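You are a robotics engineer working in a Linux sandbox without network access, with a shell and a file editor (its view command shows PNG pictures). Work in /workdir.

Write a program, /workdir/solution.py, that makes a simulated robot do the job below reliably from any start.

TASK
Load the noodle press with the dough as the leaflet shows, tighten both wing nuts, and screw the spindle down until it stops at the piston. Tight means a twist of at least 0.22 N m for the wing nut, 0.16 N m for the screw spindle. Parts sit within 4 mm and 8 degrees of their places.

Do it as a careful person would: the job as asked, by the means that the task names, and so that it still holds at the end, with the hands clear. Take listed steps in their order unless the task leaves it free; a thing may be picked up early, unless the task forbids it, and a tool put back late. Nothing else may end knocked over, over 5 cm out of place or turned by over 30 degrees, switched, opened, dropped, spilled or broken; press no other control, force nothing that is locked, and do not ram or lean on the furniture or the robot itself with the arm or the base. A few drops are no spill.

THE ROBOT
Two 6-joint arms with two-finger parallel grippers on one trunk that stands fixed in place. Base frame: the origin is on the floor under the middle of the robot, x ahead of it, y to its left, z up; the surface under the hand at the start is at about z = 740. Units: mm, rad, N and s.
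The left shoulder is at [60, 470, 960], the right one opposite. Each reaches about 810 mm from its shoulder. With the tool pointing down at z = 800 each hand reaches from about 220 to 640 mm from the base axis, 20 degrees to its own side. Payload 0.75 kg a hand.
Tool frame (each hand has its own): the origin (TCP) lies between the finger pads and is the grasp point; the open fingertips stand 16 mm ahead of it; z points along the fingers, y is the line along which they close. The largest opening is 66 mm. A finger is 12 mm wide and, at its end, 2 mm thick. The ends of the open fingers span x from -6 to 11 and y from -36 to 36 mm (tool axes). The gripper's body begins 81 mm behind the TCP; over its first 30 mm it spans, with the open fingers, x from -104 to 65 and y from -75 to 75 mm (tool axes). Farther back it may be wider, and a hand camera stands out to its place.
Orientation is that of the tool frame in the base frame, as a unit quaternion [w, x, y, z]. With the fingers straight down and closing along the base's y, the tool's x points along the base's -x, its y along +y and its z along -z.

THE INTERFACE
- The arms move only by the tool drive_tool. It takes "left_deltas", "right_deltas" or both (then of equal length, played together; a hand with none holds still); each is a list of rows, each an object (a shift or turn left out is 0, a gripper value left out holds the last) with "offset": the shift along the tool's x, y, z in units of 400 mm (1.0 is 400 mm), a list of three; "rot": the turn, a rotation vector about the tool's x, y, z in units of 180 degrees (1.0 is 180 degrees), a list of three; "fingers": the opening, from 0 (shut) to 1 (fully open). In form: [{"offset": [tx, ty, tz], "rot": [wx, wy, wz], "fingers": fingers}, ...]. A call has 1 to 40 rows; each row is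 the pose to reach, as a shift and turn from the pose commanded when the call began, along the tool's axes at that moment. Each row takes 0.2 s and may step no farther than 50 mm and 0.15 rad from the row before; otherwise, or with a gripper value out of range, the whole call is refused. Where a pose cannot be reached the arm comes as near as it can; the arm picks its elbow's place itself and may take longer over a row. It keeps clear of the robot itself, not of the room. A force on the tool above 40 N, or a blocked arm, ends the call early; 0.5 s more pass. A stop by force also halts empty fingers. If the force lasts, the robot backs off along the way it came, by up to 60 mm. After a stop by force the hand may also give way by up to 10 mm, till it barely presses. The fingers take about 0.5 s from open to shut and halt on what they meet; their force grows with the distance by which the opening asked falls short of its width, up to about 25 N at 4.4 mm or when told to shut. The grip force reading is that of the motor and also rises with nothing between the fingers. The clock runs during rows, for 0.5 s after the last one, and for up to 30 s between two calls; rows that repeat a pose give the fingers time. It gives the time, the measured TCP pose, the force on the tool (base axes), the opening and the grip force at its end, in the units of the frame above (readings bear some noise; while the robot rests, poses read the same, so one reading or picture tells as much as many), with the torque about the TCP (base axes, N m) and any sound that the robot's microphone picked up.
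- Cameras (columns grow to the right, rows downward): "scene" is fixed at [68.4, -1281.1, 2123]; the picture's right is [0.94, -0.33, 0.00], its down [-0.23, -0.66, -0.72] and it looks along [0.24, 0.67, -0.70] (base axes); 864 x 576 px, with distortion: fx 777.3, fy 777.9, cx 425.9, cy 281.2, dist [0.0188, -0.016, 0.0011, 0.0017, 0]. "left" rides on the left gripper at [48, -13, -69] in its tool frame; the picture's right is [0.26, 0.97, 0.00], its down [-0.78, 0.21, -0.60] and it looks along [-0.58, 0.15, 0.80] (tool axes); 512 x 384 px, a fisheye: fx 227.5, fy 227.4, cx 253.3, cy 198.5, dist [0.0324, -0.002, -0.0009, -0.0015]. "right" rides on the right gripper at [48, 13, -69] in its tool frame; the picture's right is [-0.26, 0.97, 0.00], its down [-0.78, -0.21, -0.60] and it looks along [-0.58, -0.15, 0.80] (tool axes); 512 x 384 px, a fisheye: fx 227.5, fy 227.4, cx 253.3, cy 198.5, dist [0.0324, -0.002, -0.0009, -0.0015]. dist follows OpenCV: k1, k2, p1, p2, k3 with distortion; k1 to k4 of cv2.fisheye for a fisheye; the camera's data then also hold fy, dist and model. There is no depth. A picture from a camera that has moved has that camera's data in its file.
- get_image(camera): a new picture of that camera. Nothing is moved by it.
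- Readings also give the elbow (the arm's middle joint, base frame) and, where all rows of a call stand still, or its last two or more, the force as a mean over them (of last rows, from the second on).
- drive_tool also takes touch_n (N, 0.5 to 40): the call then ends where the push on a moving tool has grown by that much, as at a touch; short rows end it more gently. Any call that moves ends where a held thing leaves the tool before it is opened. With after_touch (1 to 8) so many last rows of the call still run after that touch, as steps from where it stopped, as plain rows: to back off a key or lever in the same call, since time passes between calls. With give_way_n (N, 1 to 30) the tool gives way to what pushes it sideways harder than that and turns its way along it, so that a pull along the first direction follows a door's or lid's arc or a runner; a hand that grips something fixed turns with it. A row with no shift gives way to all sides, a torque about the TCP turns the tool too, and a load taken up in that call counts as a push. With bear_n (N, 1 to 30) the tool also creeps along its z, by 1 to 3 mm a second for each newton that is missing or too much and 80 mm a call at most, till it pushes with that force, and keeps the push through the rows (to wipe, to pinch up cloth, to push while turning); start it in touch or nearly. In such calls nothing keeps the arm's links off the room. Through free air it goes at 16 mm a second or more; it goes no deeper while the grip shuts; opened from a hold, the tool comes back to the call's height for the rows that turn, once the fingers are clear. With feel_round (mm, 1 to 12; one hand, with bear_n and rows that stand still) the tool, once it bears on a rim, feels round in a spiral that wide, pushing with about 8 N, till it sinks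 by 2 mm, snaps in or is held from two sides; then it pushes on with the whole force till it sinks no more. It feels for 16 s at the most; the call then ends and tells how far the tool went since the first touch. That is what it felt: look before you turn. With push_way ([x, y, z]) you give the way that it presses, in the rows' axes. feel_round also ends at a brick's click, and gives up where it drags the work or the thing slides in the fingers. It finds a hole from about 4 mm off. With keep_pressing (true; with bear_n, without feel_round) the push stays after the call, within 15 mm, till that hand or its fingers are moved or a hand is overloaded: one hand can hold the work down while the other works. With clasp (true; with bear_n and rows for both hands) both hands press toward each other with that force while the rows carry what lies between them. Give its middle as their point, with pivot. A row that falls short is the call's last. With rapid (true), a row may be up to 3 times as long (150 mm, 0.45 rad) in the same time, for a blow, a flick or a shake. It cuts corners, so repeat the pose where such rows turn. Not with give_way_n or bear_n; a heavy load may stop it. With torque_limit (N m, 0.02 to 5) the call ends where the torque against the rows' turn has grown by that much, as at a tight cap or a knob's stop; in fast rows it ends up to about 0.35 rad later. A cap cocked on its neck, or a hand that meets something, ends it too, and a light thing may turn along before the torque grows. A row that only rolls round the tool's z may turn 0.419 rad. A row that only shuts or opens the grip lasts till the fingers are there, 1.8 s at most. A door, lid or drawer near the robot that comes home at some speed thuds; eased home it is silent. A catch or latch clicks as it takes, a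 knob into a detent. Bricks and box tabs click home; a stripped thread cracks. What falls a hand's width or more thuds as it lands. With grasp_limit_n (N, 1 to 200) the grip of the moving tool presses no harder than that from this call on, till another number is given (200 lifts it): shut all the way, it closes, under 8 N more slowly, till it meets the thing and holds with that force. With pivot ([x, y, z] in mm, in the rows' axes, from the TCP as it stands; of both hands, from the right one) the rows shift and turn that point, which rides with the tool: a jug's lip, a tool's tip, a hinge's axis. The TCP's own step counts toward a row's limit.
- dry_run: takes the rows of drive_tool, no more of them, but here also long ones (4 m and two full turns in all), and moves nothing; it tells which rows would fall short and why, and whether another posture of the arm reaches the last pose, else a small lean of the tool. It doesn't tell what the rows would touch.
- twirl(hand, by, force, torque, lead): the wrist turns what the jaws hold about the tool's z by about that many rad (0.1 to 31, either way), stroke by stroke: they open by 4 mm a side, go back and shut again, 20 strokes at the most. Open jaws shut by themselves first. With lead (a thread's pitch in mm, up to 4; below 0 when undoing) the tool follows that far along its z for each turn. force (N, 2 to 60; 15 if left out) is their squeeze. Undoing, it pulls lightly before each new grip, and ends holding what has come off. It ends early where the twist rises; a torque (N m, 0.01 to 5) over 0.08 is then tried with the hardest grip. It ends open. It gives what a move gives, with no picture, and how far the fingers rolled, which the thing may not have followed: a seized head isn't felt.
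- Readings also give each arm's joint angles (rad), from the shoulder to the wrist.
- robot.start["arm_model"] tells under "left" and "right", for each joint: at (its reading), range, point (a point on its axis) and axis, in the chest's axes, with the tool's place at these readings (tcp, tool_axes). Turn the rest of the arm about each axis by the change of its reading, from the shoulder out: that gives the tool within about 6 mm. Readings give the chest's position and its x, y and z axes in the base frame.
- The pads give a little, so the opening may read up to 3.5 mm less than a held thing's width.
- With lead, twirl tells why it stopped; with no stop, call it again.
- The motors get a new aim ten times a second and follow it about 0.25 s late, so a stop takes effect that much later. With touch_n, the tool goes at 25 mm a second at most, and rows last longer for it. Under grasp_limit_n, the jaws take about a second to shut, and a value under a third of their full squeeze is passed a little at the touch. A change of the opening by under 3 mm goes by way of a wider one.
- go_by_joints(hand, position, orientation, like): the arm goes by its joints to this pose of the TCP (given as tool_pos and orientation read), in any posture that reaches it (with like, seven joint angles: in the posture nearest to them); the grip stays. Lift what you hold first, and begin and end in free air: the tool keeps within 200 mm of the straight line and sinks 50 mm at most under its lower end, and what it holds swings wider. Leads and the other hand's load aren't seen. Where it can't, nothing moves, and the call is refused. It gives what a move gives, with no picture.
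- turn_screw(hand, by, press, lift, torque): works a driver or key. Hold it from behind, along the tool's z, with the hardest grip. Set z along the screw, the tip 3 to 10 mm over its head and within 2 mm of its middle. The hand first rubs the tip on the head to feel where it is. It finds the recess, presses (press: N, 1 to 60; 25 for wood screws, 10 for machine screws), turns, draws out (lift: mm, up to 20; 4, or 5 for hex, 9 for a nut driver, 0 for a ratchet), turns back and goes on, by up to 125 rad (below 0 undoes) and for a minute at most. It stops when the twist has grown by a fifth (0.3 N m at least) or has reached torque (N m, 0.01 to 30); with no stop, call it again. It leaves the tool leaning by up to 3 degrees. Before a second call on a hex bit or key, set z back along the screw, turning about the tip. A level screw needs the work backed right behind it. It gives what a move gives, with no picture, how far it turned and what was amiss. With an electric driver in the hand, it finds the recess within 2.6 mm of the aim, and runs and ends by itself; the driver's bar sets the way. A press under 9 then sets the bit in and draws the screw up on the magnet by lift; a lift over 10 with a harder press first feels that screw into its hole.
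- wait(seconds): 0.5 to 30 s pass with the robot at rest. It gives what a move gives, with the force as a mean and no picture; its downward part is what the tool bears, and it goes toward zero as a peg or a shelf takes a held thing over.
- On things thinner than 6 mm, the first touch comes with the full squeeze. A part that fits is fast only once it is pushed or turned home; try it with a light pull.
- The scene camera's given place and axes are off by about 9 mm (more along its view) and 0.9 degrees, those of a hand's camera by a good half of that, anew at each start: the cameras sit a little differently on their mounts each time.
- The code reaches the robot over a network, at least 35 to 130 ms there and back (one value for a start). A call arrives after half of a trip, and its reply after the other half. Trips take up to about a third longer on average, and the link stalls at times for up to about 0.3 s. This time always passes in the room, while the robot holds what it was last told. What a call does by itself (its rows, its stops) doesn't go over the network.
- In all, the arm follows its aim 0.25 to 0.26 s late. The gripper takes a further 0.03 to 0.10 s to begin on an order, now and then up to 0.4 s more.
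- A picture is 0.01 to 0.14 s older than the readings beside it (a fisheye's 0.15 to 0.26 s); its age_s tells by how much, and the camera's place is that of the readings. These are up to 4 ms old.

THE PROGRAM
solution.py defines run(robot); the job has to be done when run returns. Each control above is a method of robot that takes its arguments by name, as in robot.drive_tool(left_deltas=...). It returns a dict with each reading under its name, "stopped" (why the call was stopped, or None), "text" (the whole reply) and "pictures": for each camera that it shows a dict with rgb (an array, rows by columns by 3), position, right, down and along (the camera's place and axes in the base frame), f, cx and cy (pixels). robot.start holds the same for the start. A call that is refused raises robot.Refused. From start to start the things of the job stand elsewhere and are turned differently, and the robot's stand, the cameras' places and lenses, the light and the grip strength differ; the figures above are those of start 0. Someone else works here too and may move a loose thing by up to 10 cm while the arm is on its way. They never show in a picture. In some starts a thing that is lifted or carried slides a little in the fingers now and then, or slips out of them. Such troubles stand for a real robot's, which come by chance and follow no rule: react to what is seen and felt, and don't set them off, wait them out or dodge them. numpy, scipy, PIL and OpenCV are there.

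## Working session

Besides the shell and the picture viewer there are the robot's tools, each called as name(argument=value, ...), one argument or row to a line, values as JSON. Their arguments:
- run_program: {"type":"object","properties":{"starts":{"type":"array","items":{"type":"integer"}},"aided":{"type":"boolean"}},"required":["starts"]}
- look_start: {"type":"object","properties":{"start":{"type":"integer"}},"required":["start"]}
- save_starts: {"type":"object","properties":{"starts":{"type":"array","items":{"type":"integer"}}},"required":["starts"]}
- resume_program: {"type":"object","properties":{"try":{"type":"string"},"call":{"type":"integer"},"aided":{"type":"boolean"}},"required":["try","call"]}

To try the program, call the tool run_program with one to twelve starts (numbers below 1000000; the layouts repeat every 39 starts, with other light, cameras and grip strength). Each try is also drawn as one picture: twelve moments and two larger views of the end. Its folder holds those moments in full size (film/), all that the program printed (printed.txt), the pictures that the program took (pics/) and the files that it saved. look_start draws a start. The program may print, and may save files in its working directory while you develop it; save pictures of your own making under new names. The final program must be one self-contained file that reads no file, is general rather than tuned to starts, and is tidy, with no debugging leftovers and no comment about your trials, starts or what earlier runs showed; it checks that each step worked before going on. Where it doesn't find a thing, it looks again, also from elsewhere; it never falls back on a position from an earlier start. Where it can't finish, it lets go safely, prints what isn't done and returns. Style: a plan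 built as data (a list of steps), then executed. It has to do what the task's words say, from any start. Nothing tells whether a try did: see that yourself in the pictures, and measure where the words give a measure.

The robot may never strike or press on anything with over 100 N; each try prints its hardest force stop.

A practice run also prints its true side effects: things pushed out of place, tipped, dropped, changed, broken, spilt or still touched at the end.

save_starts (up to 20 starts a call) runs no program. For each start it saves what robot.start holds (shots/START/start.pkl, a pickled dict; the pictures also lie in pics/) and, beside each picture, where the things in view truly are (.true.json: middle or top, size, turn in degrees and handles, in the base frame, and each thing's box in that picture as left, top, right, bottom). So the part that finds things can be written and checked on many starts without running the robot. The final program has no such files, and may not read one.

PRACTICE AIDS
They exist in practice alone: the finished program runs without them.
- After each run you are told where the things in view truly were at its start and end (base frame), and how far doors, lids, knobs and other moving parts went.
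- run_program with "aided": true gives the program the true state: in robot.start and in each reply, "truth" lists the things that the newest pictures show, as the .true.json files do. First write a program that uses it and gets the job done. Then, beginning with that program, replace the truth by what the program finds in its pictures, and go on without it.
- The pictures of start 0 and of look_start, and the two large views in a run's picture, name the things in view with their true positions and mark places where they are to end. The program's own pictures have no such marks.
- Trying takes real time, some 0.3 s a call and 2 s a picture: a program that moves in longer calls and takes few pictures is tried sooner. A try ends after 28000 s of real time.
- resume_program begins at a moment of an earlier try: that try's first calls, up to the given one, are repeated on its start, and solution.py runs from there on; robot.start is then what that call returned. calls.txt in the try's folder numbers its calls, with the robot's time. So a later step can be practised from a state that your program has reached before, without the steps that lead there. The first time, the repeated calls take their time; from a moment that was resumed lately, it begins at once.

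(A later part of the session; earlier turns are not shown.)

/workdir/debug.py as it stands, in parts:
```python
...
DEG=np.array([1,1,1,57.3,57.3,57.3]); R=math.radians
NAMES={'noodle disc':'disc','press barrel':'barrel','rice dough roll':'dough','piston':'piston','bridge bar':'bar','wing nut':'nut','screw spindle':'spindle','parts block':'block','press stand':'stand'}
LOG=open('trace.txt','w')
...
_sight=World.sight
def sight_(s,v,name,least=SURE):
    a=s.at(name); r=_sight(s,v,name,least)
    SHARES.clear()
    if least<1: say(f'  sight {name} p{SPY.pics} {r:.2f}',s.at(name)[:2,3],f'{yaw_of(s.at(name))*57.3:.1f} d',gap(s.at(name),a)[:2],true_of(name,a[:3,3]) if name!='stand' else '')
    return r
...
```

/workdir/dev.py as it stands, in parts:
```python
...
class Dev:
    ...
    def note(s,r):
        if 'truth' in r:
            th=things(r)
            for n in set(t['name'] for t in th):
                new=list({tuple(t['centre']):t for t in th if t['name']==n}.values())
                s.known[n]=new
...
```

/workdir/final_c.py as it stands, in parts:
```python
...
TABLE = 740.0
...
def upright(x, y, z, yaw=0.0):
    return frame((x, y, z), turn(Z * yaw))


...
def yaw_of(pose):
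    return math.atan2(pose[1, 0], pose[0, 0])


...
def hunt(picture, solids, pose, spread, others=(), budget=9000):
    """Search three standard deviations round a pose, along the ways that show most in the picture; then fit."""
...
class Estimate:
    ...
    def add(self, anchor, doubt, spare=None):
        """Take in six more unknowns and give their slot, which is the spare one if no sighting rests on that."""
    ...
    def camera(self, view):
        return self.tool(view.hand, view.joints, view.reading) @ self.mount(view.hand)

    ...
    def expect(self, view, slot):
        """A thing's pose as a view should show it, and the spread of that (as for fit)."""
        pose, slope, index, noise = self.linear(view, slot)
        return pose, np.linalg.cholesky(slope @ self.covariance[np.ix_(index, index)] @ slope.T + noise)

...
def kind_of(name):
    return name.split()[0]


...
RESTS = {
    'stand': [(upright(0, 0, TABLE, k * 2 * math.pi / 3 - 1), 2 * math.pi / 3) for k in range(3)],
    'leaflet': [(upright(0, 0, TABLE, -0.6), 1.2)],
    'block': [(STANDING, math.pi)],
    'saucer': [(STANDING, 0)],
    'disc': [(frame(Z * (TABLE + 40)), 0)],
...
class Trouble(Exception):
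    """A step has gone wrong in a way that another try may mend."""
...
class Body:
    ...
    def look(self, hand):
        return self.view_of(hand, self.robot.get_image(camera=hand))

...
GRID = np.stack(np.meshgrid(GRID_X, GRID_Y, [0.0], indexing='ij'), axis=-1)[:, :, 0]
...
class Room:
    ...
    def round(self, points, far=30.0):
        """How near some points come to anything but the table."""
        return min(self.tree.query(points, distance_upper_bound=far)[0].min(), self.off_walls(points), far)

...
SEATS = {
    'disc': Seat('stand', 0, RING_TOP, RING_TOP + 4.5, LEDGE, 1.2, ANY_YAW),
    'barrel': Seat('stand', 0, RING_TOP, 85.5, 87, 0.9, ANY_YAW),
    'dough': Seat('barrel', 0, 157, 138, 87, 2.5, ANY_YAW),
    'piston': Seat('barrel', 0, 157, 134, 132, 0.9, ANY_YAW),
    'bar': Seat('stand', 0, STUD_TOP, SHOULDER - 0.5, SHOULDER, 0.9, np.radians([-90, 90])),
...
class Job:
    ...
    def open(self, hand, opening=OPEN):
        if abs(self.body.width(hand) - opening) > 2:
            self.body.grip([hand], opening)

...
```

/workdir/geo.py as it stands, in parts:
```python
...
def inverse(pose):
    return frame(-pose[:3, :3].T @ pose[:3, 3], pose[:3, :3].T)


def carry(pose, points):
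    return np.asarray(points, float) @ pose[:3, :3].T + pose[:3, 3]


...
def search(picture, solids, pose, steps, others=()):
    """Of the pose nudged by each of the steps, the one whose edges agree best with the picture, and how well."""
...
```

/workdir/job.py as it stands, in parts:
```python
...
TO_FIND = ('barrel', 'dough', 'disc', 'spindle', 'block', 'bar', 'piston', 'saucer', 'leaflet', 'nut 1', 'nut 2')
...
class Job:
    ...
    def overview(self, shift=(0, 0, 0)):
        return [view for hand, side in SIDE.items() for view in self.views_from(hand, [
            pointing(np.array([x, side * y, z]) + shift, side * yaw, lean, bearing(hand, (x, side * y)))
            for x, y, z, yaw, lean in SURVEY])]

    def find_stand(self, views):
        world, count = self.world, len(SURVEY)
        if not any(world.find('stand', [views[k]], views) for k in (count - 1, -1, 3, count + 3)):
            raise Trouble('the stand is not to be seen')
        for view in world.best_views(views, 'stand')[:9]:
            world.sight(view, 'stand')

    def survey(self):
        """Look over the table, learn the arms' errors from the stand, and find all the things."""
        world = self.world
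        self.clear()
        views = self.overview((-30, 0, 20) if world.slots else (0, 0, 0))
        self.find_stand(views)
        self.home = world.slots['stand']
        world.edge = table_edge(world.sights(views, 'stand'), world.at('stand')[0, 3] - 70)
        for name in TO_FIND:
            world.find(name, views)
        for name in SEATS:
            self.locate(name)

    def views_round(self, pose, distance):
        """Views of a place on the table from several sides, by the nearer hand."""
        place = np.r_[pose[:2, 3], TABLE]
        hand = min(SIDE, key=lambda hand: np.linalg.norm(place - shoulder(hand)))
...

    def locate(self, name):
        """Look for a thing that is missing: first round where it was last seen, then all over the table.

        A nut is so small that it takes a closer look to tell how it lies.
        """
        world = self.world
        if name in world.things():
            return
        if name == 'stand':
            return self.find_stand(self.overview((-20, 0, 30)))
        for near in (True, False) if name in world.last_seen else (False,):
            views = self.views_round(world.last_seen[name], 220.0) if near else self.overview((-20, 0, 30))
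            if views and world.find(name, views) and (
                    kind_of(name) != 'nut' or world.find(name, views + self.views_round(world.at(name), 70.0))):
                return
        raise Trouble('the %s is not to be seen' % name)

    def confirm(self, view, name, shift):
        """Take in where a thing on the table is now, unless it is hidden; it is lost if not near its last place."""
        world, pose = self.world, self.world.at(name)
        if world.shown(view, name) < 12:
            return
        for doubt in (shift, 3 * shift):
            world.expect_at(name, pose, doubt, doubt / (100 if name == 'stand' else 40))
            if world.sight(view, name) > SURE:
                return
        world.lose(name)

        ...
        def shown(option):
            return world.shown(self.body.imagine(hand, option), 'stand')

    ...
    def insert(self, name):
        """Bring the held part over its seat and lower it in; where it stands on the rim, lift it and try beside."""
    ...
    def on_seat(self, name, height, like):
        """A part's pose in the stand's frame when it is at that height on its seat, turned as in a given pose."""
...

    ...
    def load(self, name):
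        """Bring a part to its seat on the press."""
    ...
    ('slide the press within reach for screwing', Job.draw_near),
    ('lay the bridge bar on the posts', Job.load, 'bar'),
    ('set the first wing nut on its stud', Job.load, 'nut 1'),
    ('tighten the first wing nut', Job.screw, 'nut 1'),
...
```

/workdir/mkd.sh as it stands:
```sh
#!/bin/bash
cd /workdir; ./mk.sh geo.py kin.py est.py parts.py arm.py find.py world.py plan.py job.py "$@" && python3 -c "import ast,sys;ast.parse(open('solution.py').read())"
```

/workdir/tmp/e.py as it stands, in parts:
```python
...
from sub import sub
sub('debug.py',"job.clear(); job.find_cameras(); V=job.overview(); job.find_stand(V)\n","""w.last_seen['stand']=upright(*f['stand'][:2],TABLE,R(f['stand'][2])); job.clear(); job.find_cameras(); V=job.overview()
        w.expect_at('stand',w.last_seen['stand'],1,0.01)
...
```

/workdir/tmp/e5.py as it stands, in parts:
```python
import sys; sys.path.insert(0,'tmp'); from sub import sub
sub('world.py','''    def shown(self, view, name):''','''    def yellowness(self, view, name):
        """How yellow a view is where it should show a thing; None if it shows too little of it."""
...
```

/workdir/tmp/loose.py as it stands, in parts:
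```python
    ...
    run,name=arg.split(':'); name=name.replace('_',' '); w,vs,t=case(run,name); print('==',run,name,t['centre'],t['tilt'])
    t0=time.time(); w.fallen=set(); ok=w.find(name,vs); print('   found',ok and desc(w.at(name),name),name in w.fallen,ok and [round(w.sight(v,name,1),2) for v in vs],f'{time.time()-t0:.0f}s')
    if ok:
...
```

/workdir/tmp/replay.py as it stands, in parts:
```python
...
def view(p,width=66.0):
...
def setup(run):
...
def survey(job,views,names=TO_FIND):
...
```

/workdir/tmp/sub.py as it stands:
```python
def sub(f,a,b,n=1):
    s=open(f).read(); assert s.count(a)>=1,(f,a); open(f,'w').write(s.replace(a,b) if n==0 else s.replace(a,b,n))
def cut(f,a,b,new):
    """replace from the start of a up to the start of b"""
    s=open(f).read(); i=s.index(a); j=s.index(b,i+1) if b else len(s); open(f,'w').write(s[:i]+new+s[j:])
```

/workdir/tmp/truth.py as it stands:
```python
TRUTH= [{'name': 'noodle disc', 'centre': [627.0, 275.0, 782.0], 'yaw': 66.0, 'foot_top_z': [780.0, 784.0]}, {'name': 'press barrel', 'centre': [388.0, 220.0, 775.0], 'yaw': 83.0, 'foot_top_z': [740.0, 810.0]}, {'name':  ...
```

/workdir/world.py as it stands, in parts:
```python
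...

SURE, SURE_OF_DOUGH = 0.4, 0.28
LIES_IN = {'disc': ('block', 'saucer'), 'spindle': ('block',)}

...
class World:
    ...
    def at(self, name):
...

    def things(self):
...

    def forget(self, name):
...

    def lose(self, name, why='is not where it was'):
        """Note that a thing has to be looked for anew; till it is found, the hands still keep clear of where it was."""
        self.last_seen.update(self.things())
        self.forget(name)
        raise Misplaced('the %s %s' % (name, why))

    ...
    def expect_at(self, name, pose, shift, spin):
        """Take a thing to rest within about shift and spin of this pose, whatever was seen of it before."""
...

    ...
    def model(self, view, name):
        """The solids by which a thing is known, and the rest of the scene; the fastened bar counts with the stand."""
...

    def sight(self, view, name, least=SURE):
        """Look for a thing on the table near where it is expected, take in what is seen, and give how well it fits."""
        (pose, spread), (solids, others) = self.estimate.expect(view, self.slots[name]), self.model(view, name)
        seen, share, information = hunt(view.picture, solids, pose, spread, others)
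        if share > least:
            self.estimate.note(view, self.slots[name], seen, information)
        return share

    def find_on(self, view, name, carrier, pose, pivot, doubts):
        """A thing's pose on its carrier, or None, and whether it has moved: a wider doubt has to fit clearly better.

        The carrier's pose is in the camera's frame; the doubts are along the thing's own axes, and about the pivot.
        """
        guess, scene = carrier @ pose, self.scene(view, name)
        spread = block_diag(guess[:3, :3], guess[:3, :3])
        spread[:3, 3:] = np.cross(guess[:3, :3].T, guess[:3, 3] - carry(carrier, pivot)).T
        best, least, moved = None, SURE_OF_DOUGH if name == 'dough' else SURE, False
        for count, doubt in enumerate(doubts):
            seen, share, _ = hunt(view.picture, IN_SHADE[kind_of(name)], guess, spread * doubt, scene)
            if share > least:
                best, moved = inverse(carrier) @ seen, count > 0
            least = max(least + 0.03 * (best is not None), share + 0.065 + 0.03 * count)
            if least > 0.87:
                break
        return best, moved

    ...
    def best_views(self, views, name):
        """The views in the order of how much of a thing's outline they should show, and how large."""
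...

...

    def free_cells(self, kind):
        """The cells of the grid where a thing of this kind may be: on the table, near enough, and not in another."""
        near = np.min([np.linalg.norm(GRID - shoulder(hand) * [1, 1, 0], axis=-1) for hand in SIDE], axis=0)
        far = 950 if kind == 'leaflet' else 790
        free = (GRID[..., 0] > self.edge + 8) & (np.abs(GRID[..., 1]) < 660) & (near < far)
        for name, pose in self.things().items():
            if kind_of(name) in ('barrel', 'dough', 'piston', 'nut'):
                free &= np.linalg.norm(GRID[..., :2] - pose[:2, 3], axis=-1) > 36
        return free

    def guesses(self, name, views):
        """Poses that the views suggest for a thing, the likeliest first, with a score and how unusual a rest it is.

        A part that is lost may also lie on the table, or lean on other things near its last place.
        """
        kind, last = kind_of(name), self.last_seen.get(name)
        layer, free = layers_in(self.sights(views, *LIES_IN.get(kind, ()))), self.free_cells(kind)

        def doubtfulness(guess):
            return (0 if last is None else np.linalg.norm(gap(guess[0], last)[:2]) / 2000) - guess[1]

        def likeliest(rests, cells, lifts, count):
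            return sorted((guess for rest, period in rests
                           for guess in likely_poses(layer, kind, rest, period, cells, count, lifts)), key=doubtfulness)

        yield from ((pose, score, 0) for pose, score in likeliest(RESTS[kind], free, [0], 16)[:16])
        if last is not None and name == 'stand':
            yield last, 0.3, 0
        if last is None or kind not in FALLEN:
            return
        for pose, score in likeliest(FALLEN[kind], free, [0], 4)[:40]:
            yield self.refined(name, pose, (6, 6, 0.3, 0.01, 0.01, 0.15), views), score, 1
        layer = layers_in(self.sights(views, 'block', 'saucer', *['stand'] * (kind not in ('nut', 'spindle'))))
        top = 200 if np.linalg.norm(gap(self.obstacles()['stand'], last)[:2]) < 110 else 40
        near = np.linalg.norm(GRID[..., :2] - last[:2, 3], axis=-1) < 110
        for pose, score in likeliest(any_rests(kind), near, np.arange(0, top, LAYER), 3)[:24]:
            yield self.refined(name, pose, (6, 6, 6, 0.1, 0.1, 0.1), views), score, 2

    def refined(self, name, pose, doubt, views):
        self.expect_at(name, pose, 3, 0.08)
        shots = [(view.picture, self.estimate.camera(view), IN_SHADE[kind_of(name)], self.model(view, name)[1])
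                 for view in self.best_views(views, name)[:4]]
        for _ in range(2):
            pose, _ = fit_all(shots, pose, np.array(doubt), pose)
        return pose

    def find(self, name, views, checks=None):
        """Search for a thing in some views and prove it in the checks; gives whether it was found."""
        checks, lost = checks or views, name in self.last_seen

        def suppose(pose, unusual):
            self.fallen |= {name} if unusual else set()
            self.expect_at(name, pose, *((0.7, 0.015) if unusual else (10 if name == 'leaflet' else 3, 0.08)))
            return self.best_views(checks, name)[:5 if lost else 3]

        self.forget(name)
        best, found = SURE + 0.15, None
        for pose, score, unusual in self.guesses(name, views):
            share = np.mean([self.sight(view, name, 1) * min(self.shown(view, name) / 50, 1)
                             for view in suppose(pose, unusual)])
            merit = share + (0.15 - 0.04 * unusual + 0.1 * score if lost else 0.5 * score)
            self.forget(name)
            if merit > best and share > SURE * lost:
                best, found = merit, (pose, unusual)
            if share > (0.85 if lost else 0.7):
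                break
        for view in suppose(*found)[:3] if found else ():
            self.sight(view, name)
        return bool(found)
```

View /workdir/tmp/m.png

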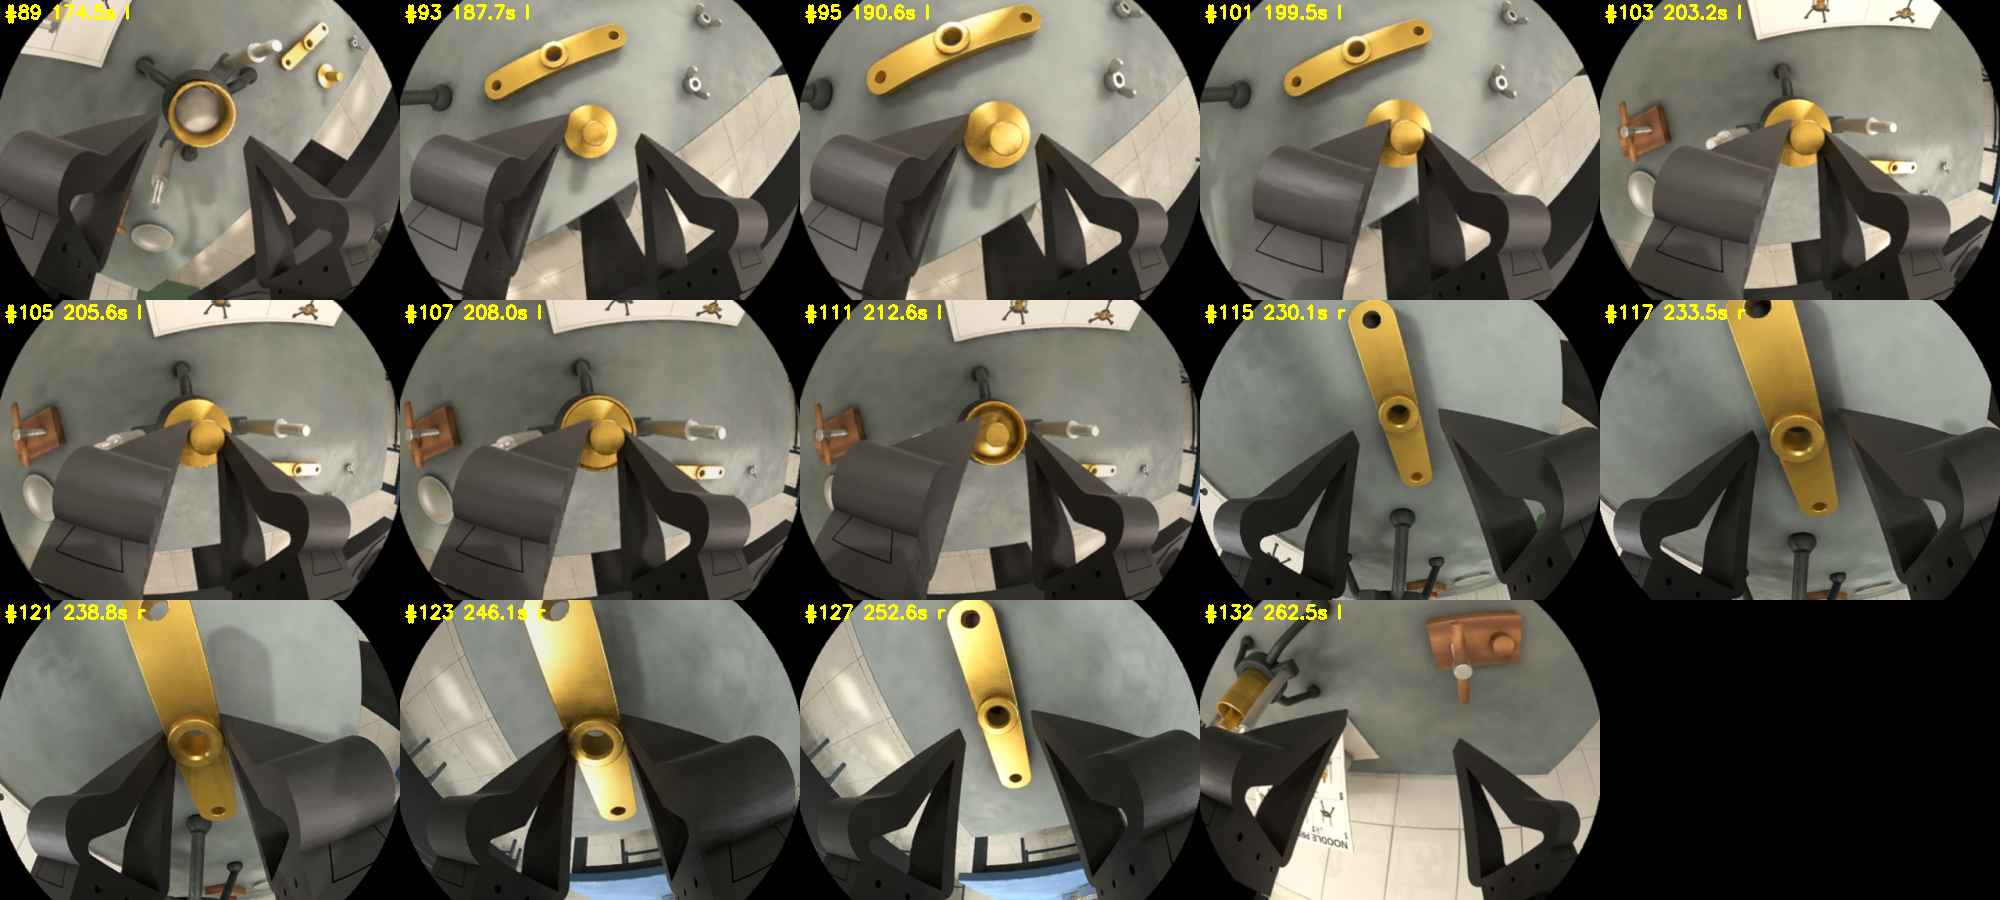

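```bash
cd /workdir; grep -n "def hunt" -A32 geo.py; grep -n "def search" -A22 geo.py; python3 - <<'E'
import glob,re,collections,numpy as np
S=collections.defaultdict(list); D=collections.defaultdict(list); L=collections.defaultdict(list)
for f in sorted(glob.glob('/workdir/runs/0[4-7]*/trace.txt')):
    lines=open(f).read().split('\n'); step=None
    for i,l in enumerate(lines):
        m=re.search(r'STEP (\d+)',l)
        if m: step=int(m.group(1))
        m=re.search(r' find (\w+)( \d)? True',l)
        if m:
            pre=[re.search(r'sight .*? p\d+ (\S+) .* d \[\s*(\S+)\s+(\S+?)\s*\]',x) for x in lines[i-3:i]]
            if all(pre):
                sh=np.mean([float(p.group(1)) for p in pre])
                (S if step==1 else L)[m.group(1)].append(sh)
                if step==1: D[m.group(1)].append(max(abs(float(pre[0].group(2))),abs(float(pre[0].group(3)))))
for k in S: print(k,len(S[k]),'share',np.round(np.percentile(S[k],[0,1,5,50]),2),'d',np.round(np.percentile(D[k],[50,95,99,100]),1))
for k in L: print('lost',k,len(L[k]),np.round(np.percentile(L[k],[0,10,25,50]),2))
E
```

```text
428:def hunt(picture, solids, pose, spread, others=(), budget=9000):
429-    """Search three standard deviations round a pose, along the ways that show most in the picture; then fit."""
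430-    edges = Edges(picture, solids, pose, others)
431-    if len(edges.points) < 12:
432-        return pose, 0.0, np.zeros((6, 6))
433-    lever = slopes(picture, edges, pose) @ spread / math.sqrt(len(edges.points))
434-    _, sizes, ways = np.linalg.svd(lever, full_matrices=False)
435-    halves, best = np.floor(2.0 * sizes + 0.3), pose
436-    while halves.any():
437-        used = halves.copy()
438-        while np.prod(2 * used + 1) > budget:
439-            used = np.floor(used * 0.9)
440-        steps = lattice(*[(spread @ way, 1.5 * half / size, int(2 * count + 1))
441-                          for way, size, half, count in zip(ways, sizes, halves, used) if count])
442-        best, _ = search(picture, solids, best, steps, others)
443-        halves = np.where(used < halves, np.ceil(halves / (used + 1)), 0) if np.any(used < halves) else 0 * halves
444-    return fit(picture, solids, best, 3 * spread, others, (4, 3, 2, 2), pose)
388:def search(picture, solids, pose, steps, others=()):
389-    """Of the pose nudged by each of the steps, the one whose edges agree best with the picture, and how well."""
390-    edges = Edges(picture, solids, pose, others)
391-    if len(edges.points) < 8:
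392-        return pose, 0.0
393-    pick = np.linspace(0, len(edges.points) - 1, min(len(edges.points), 220)).astype(int)
394-    arms = edges.points[pick] @ pose[:3, :3].T
395-    turned = np.einsum('kij,nj->kni', Rotation.from_rotvec(steps[:, 3:]).as_matrix(), arms)
396-    pixels = picture.pixels((turned + (pose[:3, 3] + steps[:, :3])[:, None]).reshape(-1, 3)).reshape(len(steps), -1, 2)
397-    good = picture.inside(pixels)
398-    cols, rows = (np.clip(np.rint(pixels[..., k]).astype(int), 0, size - 1)
399-                  for k, size in enumerate((picture.width, picture.height)))
400-    soft = cv2.GaussianBlur(picture.colour, (0, 0), 1.2)
401-    level = 0.1 * soft @ GREY + 6
402-    slope_x, slope_y = (cv2.Sobel(soft, cv2.CV_32F, *way) / (2.5 * level[..., None]) for way in ((1, 0), (0, 1)))
403-    normals, rule = edges.normals[pick].astype(np.float32), RULES[edges.behind, edges.ahead][pick]
404-    change = slope_x[rows, cols] * normals[:, :1] + slope_y[rows, cols] * normals[:, 1:]
405-    score = np.where(rule.any(axis=1), np.einsum('knc,nc->kn', change, rule),
406-                     0.6 * np.linalg.norm(change, axis=2) / math.sqrt(3))
407-    score = np.where(picture.glare[rows, cols], np.maximum(score, edges.gleam[pick] * (change @ GREY)), score)
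408-    merit = np.mean(good * score / (1 + np.abs(score)), axis=1)
409-    return nudge(pose, steps[merit.argmax()]), float(merit.max())
410-
stand 117 share [0.45 0.56 0.72 0.78] d [ 3.6 10.6 12.3 12.8]
barrel 117 share [0.47 0.49 0.59 0.71] d [ 1.8  7.2 12.  12.9]
dough 117 share [0.69 0.76 0.78 0.92] d [1.5 2.8 3.3 3.3]
disc 117 share [0.77 0.78 0.81 0.93] d [2.5 4.2 4.7 5.3]
spindle 117 share [0.55 0.57 0.6  0.66] d [1.9 4.9 5.7 6.7]
block 117 share [0.65 0.66 0.78 0.86] d [ 4.1  8.1 11.  11.8]
bar 117 share [0.56 0.58 0.7  0.81] d [2.  3.7 4.9 5. ]
piston 117 share [0.51 0.66 0.73 0.84] d [ 6.1  9.9 12.7 12.8]
saucer 116 share [0.86 0.92 0.94 0.97] d [2.7 4.9 5.5 5.8]
leaflet 117 share [0.67 0.68 0.69 0.77] d [ 4.9 11.2 15.4 16. ]
nut 227 share [0.35 0.37 0.57 0.76] d [ 5.6  9.9 11.  11.1]
lost dough 45 [0.46 0.72 0.78 0.85]
lost disc 96 [0.56 0.78 0.85 0.92]
lost barrel 22 [0.43 0.59 0.73 0.8 ]
lost piston 48 [0.41 0.59 0.64 0.71]
lost bar 6 [0.74 0.75 0.76 0.77]
lost nut 75 [0.22 0.48 0.57 0.71]
lost spindle 6 [0.63 0.64 0.67 0.72]
lost block 2 [0.82 0.82 0.82 0.82]
lost saucer 2 [0.96 0.96 0.96 0.96]
lost leaflet 2 [0.75 0.75 0.75 0.75]
lost stand 4 [0.76 0.76 0.76 0.77]
```

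```bash
cd /workdir; nproc; ls -d runs/*/ | wc -l; for r in $(ls runs | cut -c1-3 | sort -u | tail -32); do echo -n "$r:$(ls -d runs/${r}_*/pics 2>/dev/null | wc -l) "; done; ls shots | wc -l; ls shots | head -50 | tr '\n' ' '; ls shots/0 shots/0/pics 2>/dev/null | head
```

```text
2
288
040:12 041:12 042:10 043:10 044:3 045:1 046:12 047:0 048:0 049:12 050:12 051:1 052:1 053:1 054:12 055:1 056:12 057:8 058:1 059:1 060:10 061:1 062:1 063:1 064:8 065:8 066:4 067:1 068:1 069:1 070:12 071:2 39
0 1 10 11 12 13 14 15 16 17 18 19 2 20 21 22 23 24 25 26 27 28 29 3 30 31 32 33 34 35 36 37 38 4 5 6 7 8 9 shots/0:
pics
start.pkl

shots/0/pics:
000_left.json
000_left.png
000_left.true.json
000_right.json
000_right.png
```

```bash
cd /workdir; python3 - <<'E'
import sys; sys.path.insert(0,'tmp')
from sub import *
sub('world.py',"SURE, SURE_OF_DOUGH = 0.4, 0.28","# The share of a thing's outline that has to fit: to count as seen, and to leave no doubt in a search.\nSURE, SURE_OF_DOUGH, CLEAR = 0.4, 0.28, 0.58")
sub('world.py','''    def lose(self, name, why='is not where it was'):
        """Note that a thing has to be looked for anew; till it is found, the hands still keep clear of where it was."""
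        self.last_seen.update(self.things())
        self.forget(name)
''','''    def mistrust(self, name):
        """Note that a thing has to be looked for anew; till it is found, the hands still keep clear of where it was."""
        self.last_seen.update(self.things())
        self.forget(name)

    def lose(self, name, why='is not where it was'):
        self.mistrust(name)
''')
sub('world.py','''prove it in the checks; gives whether it was found."""''','''prove it in the checks; gives how well it fits, or 0 if not found."""''')
sub('world.py',"(10 if name == 'leaflet' else 3, 0.08)","(10 if name == 'leaflet' else 4.5, 0.08)")
sub('world.py',"best, found = SURE + 0.15, None","best, found, proof = SURE + 0.15, None, 0.0")
sub('world.py',"best, found = merit, (pose, unusual)","best, found, proof = merit, (pose, unusual), share")
sub('world.py',"return bool(found)","return proof")
sub('job.py',"""        for name in TO_FIND:
            world.find(name, views)
        for name in SEATS:
            self.locate(name)
""","""        shares = {name: world.find(name, views) for name in TO_FIND}
        for name in SEATS:
            if shares[name] < CLEAR:
                world.mistrust(name)
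            self.locate(name)
""")
cut('job.py','''        """Look for a thing that is missing''','    def confirm','''        """Look for a missing thing: round where it was last seen, and all over the table if that leaves a doubt.

        A nut is so small that it takes a closer look to tell how it lies.
        """
        world, views = self.world, []
        if name in world.things():
            return
        if name == 'stand':
            return self.find_stand(self.overview((-20, 0, 30)))
        for near in (True, False) if name in world.last_seen else (False,):
            views += self.views_round(world.last_seen[name], 220.0) if near else self.overview((-20, 0, 30))
            share = world.find(name, views) if views else 0.0
            if share and kind_of(name) == 'nut':
                views += self.views_round(world.at(name), 70.0)
                share = world.find(name, views)
            if share > CLEAR * near:
                return
        raise Trouble('the %s is not to be seen' % name)

''')
E
cat > tmp/rp3.py <<'E'
import sys; sys.path.insert(0,'/workdir/tmp')
from replay import *
import time
NAMES={'noodle disc':'disc','press barrel':'barrel','rice dough roll':'dough','piston':'piston','bridge bar':'bar','wing nut':'nut','screw spindle':'spindle','parts block':'block','steel saucer':'saucer'}
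for run in sys.argv[1:]:
    t0=time.time(); lay=int(run.split('start')[1])%39; T={}
    for f in glob.glob(f'/workdir/shots/{lay}/pics/*.true.json'):
        d=json.load(open(f)); d=d if isinstance(d,list) else d.get('things',d)
        for t in d:
            if t['name'] in NAMES: T.setdefault(NAMES[t['name']],set()).add(tuple(t['centre'][:2]))
    job,views,rest=setup(run); w=job.world; survey(job,views,()); out=[]
    for n in TO_FIND:
        s=w.find(n,views); e=min([np.linalg.norm(w.at(n)[:2,3]-p) for p in T.get(kind_of(n),[])],default=-1) if s else 999
        out.append(f'{n[:4]} {s:.2f}'+(f'(!{e:.0f})' if e>12 else ''))
    ph=w.find('nut 3',views)
    print(run[4:],*out,f'| phantom {ph:.2f}',f'{time.time()-t0:.0f}s',flush=True)
E
export OMP_NUM_THREADS=1 OPENBLAS_NUM_THREADS=1; R=($(cd runs; ls -d 070_*)); python3 tmp/rp3.py ${R[@]:0:6} > tmp/a.txt 2>&1 & python3 tmp/rp3.py ${R[@]:6:6} > tmp/b.txt 2>&1; wait; cat tmp/a.txt tmp/b.txt
```

```text
start236 barr 0.73 doug 0.90 disc 0.90 spin 0.66 bloc 0.85 bar 0.82 pist 0.84 sauc 0.96 leaf 0.82 nut  0.69 nut  0.67 | phantom 0.48 53s
start237 barr 0.77 doug 0.92 disc 0.95 spin 0.65 bloc 0.86 bar 0.85 pist 0.80 sauc 0.95 leaf 0.78 nut  0.83 nut  0.78 | phantom 0.48 45s
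start238 barr 0.78 doug 0.82 disc 0.95 spin 0.70 bloc 0.81 bar 0.79 pist 0.79 sauc 0.93 leaf 0.72 nut  0.82 nut  0.75 | phantom 0.54 41s
start239 barr 0.71 doug 0.97 disc 0.95 spin 0.67 bloc 0.89 bar 0.63 pist 0.75 sauc 0.98 leaf 0.79 nut  0.75 nut  0.78 | phantom 0.00 46s
start240 barr 0.70 doug 0.96 disc 0.95 spin 0.67 bloc 0.90 bar 0.80 pist 0.79 sauc 0.97 leaf 0.75 nut  0.77 nut  0.76 | phantom 0.37 46s
start241 barr 0.66 doug 0.86 disc 0.94 spin 0.63 bloc 0.83 bar 0.79 pist 0.83 sauc 0.98 leaf 0.72 nut  0.73 nut  0.67 | phantom 0.54 46s
start242 barr 0.83 doug 0.85 disc 0.90 spin 0.68 bloc 0.83 bar 0.81 pist 0.76 sauc 0.86 leaf 0.75 nut  0.71 nut  0.78 | phantom 0.00 46s
start243 barr 0.86 doug 0.82 disc 0.88 spin 0.61 bloc 0.88 bar 0.80 pist 0.80 sauc 0.97 leaf 0.72 nut  0.75 nut  0.62 | phantom 0.47 50s
start244 barr 0.75 doug 0.97 disc 0.92 spin 0.70 bloc 0.83 bar 0.80 pist 0.88 sauc 0.97 leaf 0.76 nut  0.83 nut  0.82 | phantom 0.62 44s
start245 barr 0.67 doug 0.97 disc 0.92 spin 0.68 bloc 0.89 bar 0.83 pist 0.81 sauc 0.97 leaf 0.74 nut  0.69 nut  0.61 | phantom 0.58 53s
start246 barr 0.75 doug 0.94 disc 0.81 spin 0.72 bloc 0.84 bar 0.81 pist 0.89 sauc 0.97 leaf 0.82 nut  0.80 nut  0.78 | phantom 0.49 38s
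start247 barr 0.67 doug 0.88 disc 0.85 spin 0.69 bloc 0.90 bar 0.84(!12) pist 0.91 sauc 0.97 leaf 0.83 nut  0.83 nut  0.86 | phantom 0.00 43s
```

```bash
cd /workdir; python3 - <<'E'
import sys; sys.path.insert(0,'tmp')
from sub import *
cut('world.py','    def sight(self, view, name, least=SURE):','    def find_on','''    def glimpse(self, view, name):
        """A thing's pose in a view's camera frame, near where it is expected; how well it fits, and how exact it is."""
        (pose, spread), (solids, others) = self.estimate.expect(view, self.slots[name]), self.model(view, name)
        return hunt(view.picture, solids, pose, spread, others)

    def sight(self, view, name):
        """Look for a thing on the table, take in what is seen, and give how well it fits."""
        seen, share, information = self.glimpse(view, name)
        if share > SURE:
            self.estimate.note(view, self.slots[name], seen, information)
        return share

''')
sub('world.py',"self.sight(view, name, 1) * min","self.glimpse(view, name)[1] * min")
sub('world.py',"""        yield from ((pose, score, 0) for pose, score in likeliest(RESTS[kind], free, [0], 16)[:16])
""","""        for pose, score in likeliest(RESTS[kind], free, [0], 16)[:16]:
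            yield self.centred(name, pose, views) if kind == 'nut' else pose, score, 0
""")
sub('world.py','''    def refined(self, name, pose, doubt, views):''','''    def centred(self, name, pose, views):
        """A rough pose of a standing thing, moved to where it fits one of the views best."""
        self.expect_at(name, pose, 4.5, 0.2)
        view, (seen, *_) = max(((view, self.glimpse(view, name)) for view in self.best_views(views, name)[:3]),
                               key=lambda entry: entry[1][1])
        seen = self.estimate.camera(view) @ seen
        return upright(*seen[:2, 3], TABLE, yaw_of(seen))

    def refined(self, name, pose, doubt, views):''')
sub('world.py',"*((0.7, 0.015) if unusual else (10 if name == 'leaflet' else 4.5, 0.08)))","*((0.7, 0.015) if unusual else GUESS_DOUBTS.get(kind_of(name), (4, 0.08))))")
sub('world.py',"LIES_IN = {","GUESS_DOUBTS = {'leaflet': (10, 0.08), 'nut': (0.7, 0.04)}\nLIES_IN = {")
sub('debug.py',"def sight_(s,v,name,least=SURE):\n    a=s.at(name); r=_sight(s,v,name,least)","def sight_(s,v,name,least=SURE):\n    a=s.at(name); r=_sight(s,v,name)")
E
grep -n "\.sight(" *.py | grep -v "final\|solution\|proto\|exp.py\|dev.py\|lib0"
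export OMP_NUM_THREADS=1 OPENBLAS_NUM_THREADS=1; R=($(cd runs; ls -d 070_*)); python3 tmp/rp3.py ${R[@]:0:6} > tmp/a.txt 2>&1 & python3 tmp/rp3.py ${R[@]:6:6} > tmp/b.txt 2>&1; wait; cat tmp/a.txt tmp/b.txt
```

```text
debug.py:84:        for v in w.best_views(V,'stand')[:9]*2: w.sight(v,'stand')
job.py:107:            world.sight(view, 'stand')
job.py:156:            if world.sight(view, name) > SURE:
world.py:235:            self.sight(view, name)
start236 barr 0.73 doug 0.90 disc 0.90 spin 0.66 bloc 0.85 bar 0.82 pist 0.84 sauc 0.96 leaf 0.82 nut  0.69 nut  0.68 | phantom 0.53 56s
start237 barr 0.77 doug 0.92 disc 0.95 spin 0.65 bloc 0.86 bar 0.85 pist 0.80 sauc 0.95 leaf 0.78 nut  0.83 nut  0.79 | phantom 0.00 43s
start238 barr 0.77 doug 0.82 disc 0.95 spin 0.70 bloc 0.80 bar 0.79 pist 0.79 sauc 0.93 leaf 0.71 nut  0.82 nut  0.76 | phantom 0.38 38s
start239 barr 0.71 doug 0.97 disc 0.95 spin 0.67 bloc 0.89 bar 0.63 pist 0.75 sauc 0.98 leaf 0.79 nut  0.75 nut  0.79 | phantom 0.00 49s
start240 barr 0.70 doug 0.96 disc 0.95 spin 0.67 bloc 0.88 bar 0.80 pist 0.79 sauc 0.97 leaf 0.73 nut  0.74 nut  0.76 | phantom 0.40 51s
start241 barr 0.66 doug 0.86 disc 0.94 spin 0.63 bloc 0.83 bar 0.79 pist 0.83 sauc 0.98 leaf 0.72 nut  0.71 nut  0.72 | phantom 0.59 49s
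start242 barr 0.83 doug 0.85 disc 0.90 spin 0.68 bloc 0.83 bar 0.81 pist 0.76 sauc 0.86 leaf 0.75 nut  0.77 nut  0.78 | phantom 0.46 44s
start243 barr 0.86 doug 0.82 disc 0.88 spin 0.61 bloc 0.89 bar 0.80 pist 0.80 sauc 0.97 leaf 0.72 nut  0.73 nut  0.67 | phantom 0.00 49s
start244 barr 0.75 doug 0.93 disc 0.92 spin 0.70 bloc 0.79 bar 0.80 pist 0.88 sauc 0.97 leaf 0.75 nut  0.83 nut  0.86 | phantom 0.00 41s
start245 barr 0.66 doug 0.97 disc 0.92 spin 0.68 bloc 0.89 bar 0.83 pist 0.81 sauc 0.97 leaf 0.74 nut  0.69 nut  0.62 | phantom 0.00 62s
start246 barr 0.75 doug 0.95 disc 0.81 spin 0.73 bloc 0.84 bar 0.81 pist 0.89 sauc 0.97 leaf 0.82 nut  0.80 nut  0.78 | phantom 0.00 43s
start247 barr 0.67 doug 0.88 disc 0.85 spin 0.69 bloc 0.90 bar 0.84(!12) pist 0.91 sauc 0.97 leaf 0.83 nut  0.83 nut  0.86 | phantom 0.00 48s
```

```bash
cd /workdir; python3 - <<'E'
import sys; sys.path.insert(0,'tmp')
from sub import *
sub('world.py',"GUESS_DOUBTS = {'leaflet': (10, 0.08), 'nut': (0.7, 0.04)}\n","")
cut('world.py','        def suppose(pose, unusual):',None,'''        def suppose(pose, unusual, exact):
            self.fallen |= {name} if unusual else set()
            self.expect_at(name, pose, *((0.7, 0.015) if unusual or exact else (10 if name == 'leaflet' else 4, 0.08)))
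            return self.best_views(checks, name)[:5 if lost else 3]

        self.forget(name)
        best, found, proof = SURE + 0.15, None, 0.0
        for pose, score, unusual in self.guesses(name, views):
            share = np.mean([self.glimpse(view, name)[1] * min(self.shown(view, name) / 50, 1)
                             for view in suppose(pose, unusual, kind_of(name) == 'nut')])
            merit = share + (0.15 - 0.04 * unusual + 0.1 * score if lost else 0.5 * score)
            self.forget(name)
            if merit > best and share > SURE * lost:
                best, found, proof = merit, (pose, unusual), share
            if share > (0.85 if lost else 0.7):
                break
        for view in suppose(*found, False)[:3] if found else ():
            self.sight(view, name)
        return proof
''')
E
awk 'length>120' world.py job.py; cat drop.py; cat > tmp/rp4.py <<'E'
import sys; sys.path.insert(0,'/workdir/tmp')
from replay import *
import time
np.set_printoptions(precision=1,suppress=True)
job,views,rest=setup('070_start237'); w=job.world; survey(job,views)
print({n:w.at(n)[:2,3] for n in ('nut 1','nut 2')})
for n in ('disc','barrel','dough','piston'): w.forget(n); w.riders[n]=job.on_seat(n,SEATS[n].rest,w.at('stand'))
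w.mistrust('nut 2'); w.last_seen['nut 2']=upright(608,252,TABLE,0)
calls=[int(l.split()[0]) for l in open('/workdir/runs/070_start237/calls.txt') if 'get_image' in l]
V=lambda a,b:[view(p) for c,p in zip(calls,rest) if a<=c<=b]
w.forget('bar'); w.last_seen.pop('bar'); w.find('bar',V(162,186))
for a,b in ((132,136),(132,138),(141,145),(141,149)):
    t=time.time(); s=w.find('nut 2',V(a,b)); print(a,b,s,s and w.at('nut 2')[:3,3],time.time()-t,flush=True)
    if b==138: w.last_seen['nut 2']=upright(700,120,TABLE,0)
t=time.time(); s=w.find('nut 2',V(141,149)+V(162,186)); print('all',s,s and w.at('nut 2')[:3,3],time.time()-t,flush=True)
E
python3 tmp/rp4.py
```

```text
# ---------------------------------------------------------------- practice only: let parts fall on their way
import random
_route=Job.route; DROPPED=set()
def route_(s,hand,end):
    w,b=s.world,s.body; cfg=json.load(open('/workdir/cfg.json'))
    if w.hand==hand and w.held in cfg.get('drop',[]) and w.held not in DROPPED:
        DROPPED.add(w.held); rnd=random.Random(int(b.reply['left_tool_pos'][0]*10)+len(DROPPED))
        if b.arms[hand].adrift: b.anchor(hand)
        rows=plan_route(s.room(),hand,b.aimed(hand),end,b.width(hand),carry(w.hold,SKINS[kind_of(w.held)]))
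        k=max(1,int(len(rows)*rnd.uniform(*cfg.get('frac',[0.05,0.9])))); width=b.width(hand)
        b.follow({hand:rows[:k]}); b.follow({hand:rows[k:k+2] or rows[-1:]},min(width+14,66))
        say('DROP',w.held,k,len(rows),(b.tool(hand)@w.hold)[:3,3]); print('drop',w.held,k,len(rows),(b.tool(hand)@w.hold)[:3,3])
        b.grip([hand],0); raise Slipped('dropped on purpose')
    return _route(s,hand,end)
Job.route=route_
class Enough(BaseException): pass
_loc=Job.locate; MISSED=[]
def loc_(s,name):
    try: return _loc(s,name)
    except Trouble as t:
        if 'not to be seen' in str(t): MISSED.append(name)
        if MISSED.count(name)>=2: say('ENOUGH',[(t['name'],t['centre']) for t in SPY.truth]); print('GONE',name); raise Enough()
        raise
Job.locate=loc_
{'nut 1': array([ 339.8, -246.8]), 'nut 2': array([ 402.6, -320.3])}
132 136 0.5273136793914994 [724.9 122.7 748.4] 39.6312952041626
132 138 0.5855880626620127 [708.1 119.5 748.5] 47.46662902832031
141 145 0.41201154803631984 [695.9 101.4 749.9] 39.89026618003845
141 149 0.0 0.0 50.083434104919434
all 0.7225523034098031 [ 403.3 -320.4  740. ] 65.85165786743164
```

```bash
cd /workdir; python3 - <<'E'
import sys; sys.path.insert(0,'tmp')
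from sub import *
sub('world.py','''    def free_cells(self, kind):''','''    def off_leaflet(self):
        """The cells of the grid that are clear of the leaflet, whose print and edges look like small parts."""
        if 'leaflet' not in self.slots:
            return np.ones(GRID.shape[:2], bool)
        return (np.abs(carry(inverse(self.at('leaflet')), GRID)[..., :2] - [10, 0]) > [115, 240]).any(axis=-1)

    def free_cells(self, kind):''')
sub('world.py',"& (near < far)\n","& (near < far) & self.off_leaflet()\n")
sub('world.py',"""        near = np.linalg.norm(GRID[..., :2] - last[:2, 3], axis=-1) < 110
""","""        near = (np.linalg.norm(GRID[..., :2] - last[:2, 3], axis=-1) < 110) & self.off_leaflet()
""")
E
grep -n "def carry" -A4 geo.py; sed -i 's/^for a,b in ((132,136),(132,138),(141,145),(141,149)):/for a,b in ((132,138),(141,145)):/; /^t=time.time(); s=w.find/d' tmp/rp4.py; python3 tmp/rp4.py
```

```text
55:def carry(pose, points):
56-    return np.asarray(points, float) @ pose[:3, :3].T + pose[:3, 3]
57-
58-
59-def nudge(pose, step):
{'nut 1': array([ 339.8, -246.8]), 'nut 2': array([ 402.6, -320.3])}
132 138 0.0 0.0 33.48027491569519
141 145 0.0 0.0 35.50244379043579
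```

```bash
cd /workdir; echo '{"last":12,"drop":["bar","nut 1","spindle"],"frac":[0.05,0.9],"most":230}' > cfg.json; ./mkd.sh debug.py drop.py
```

```text
(no output)
```

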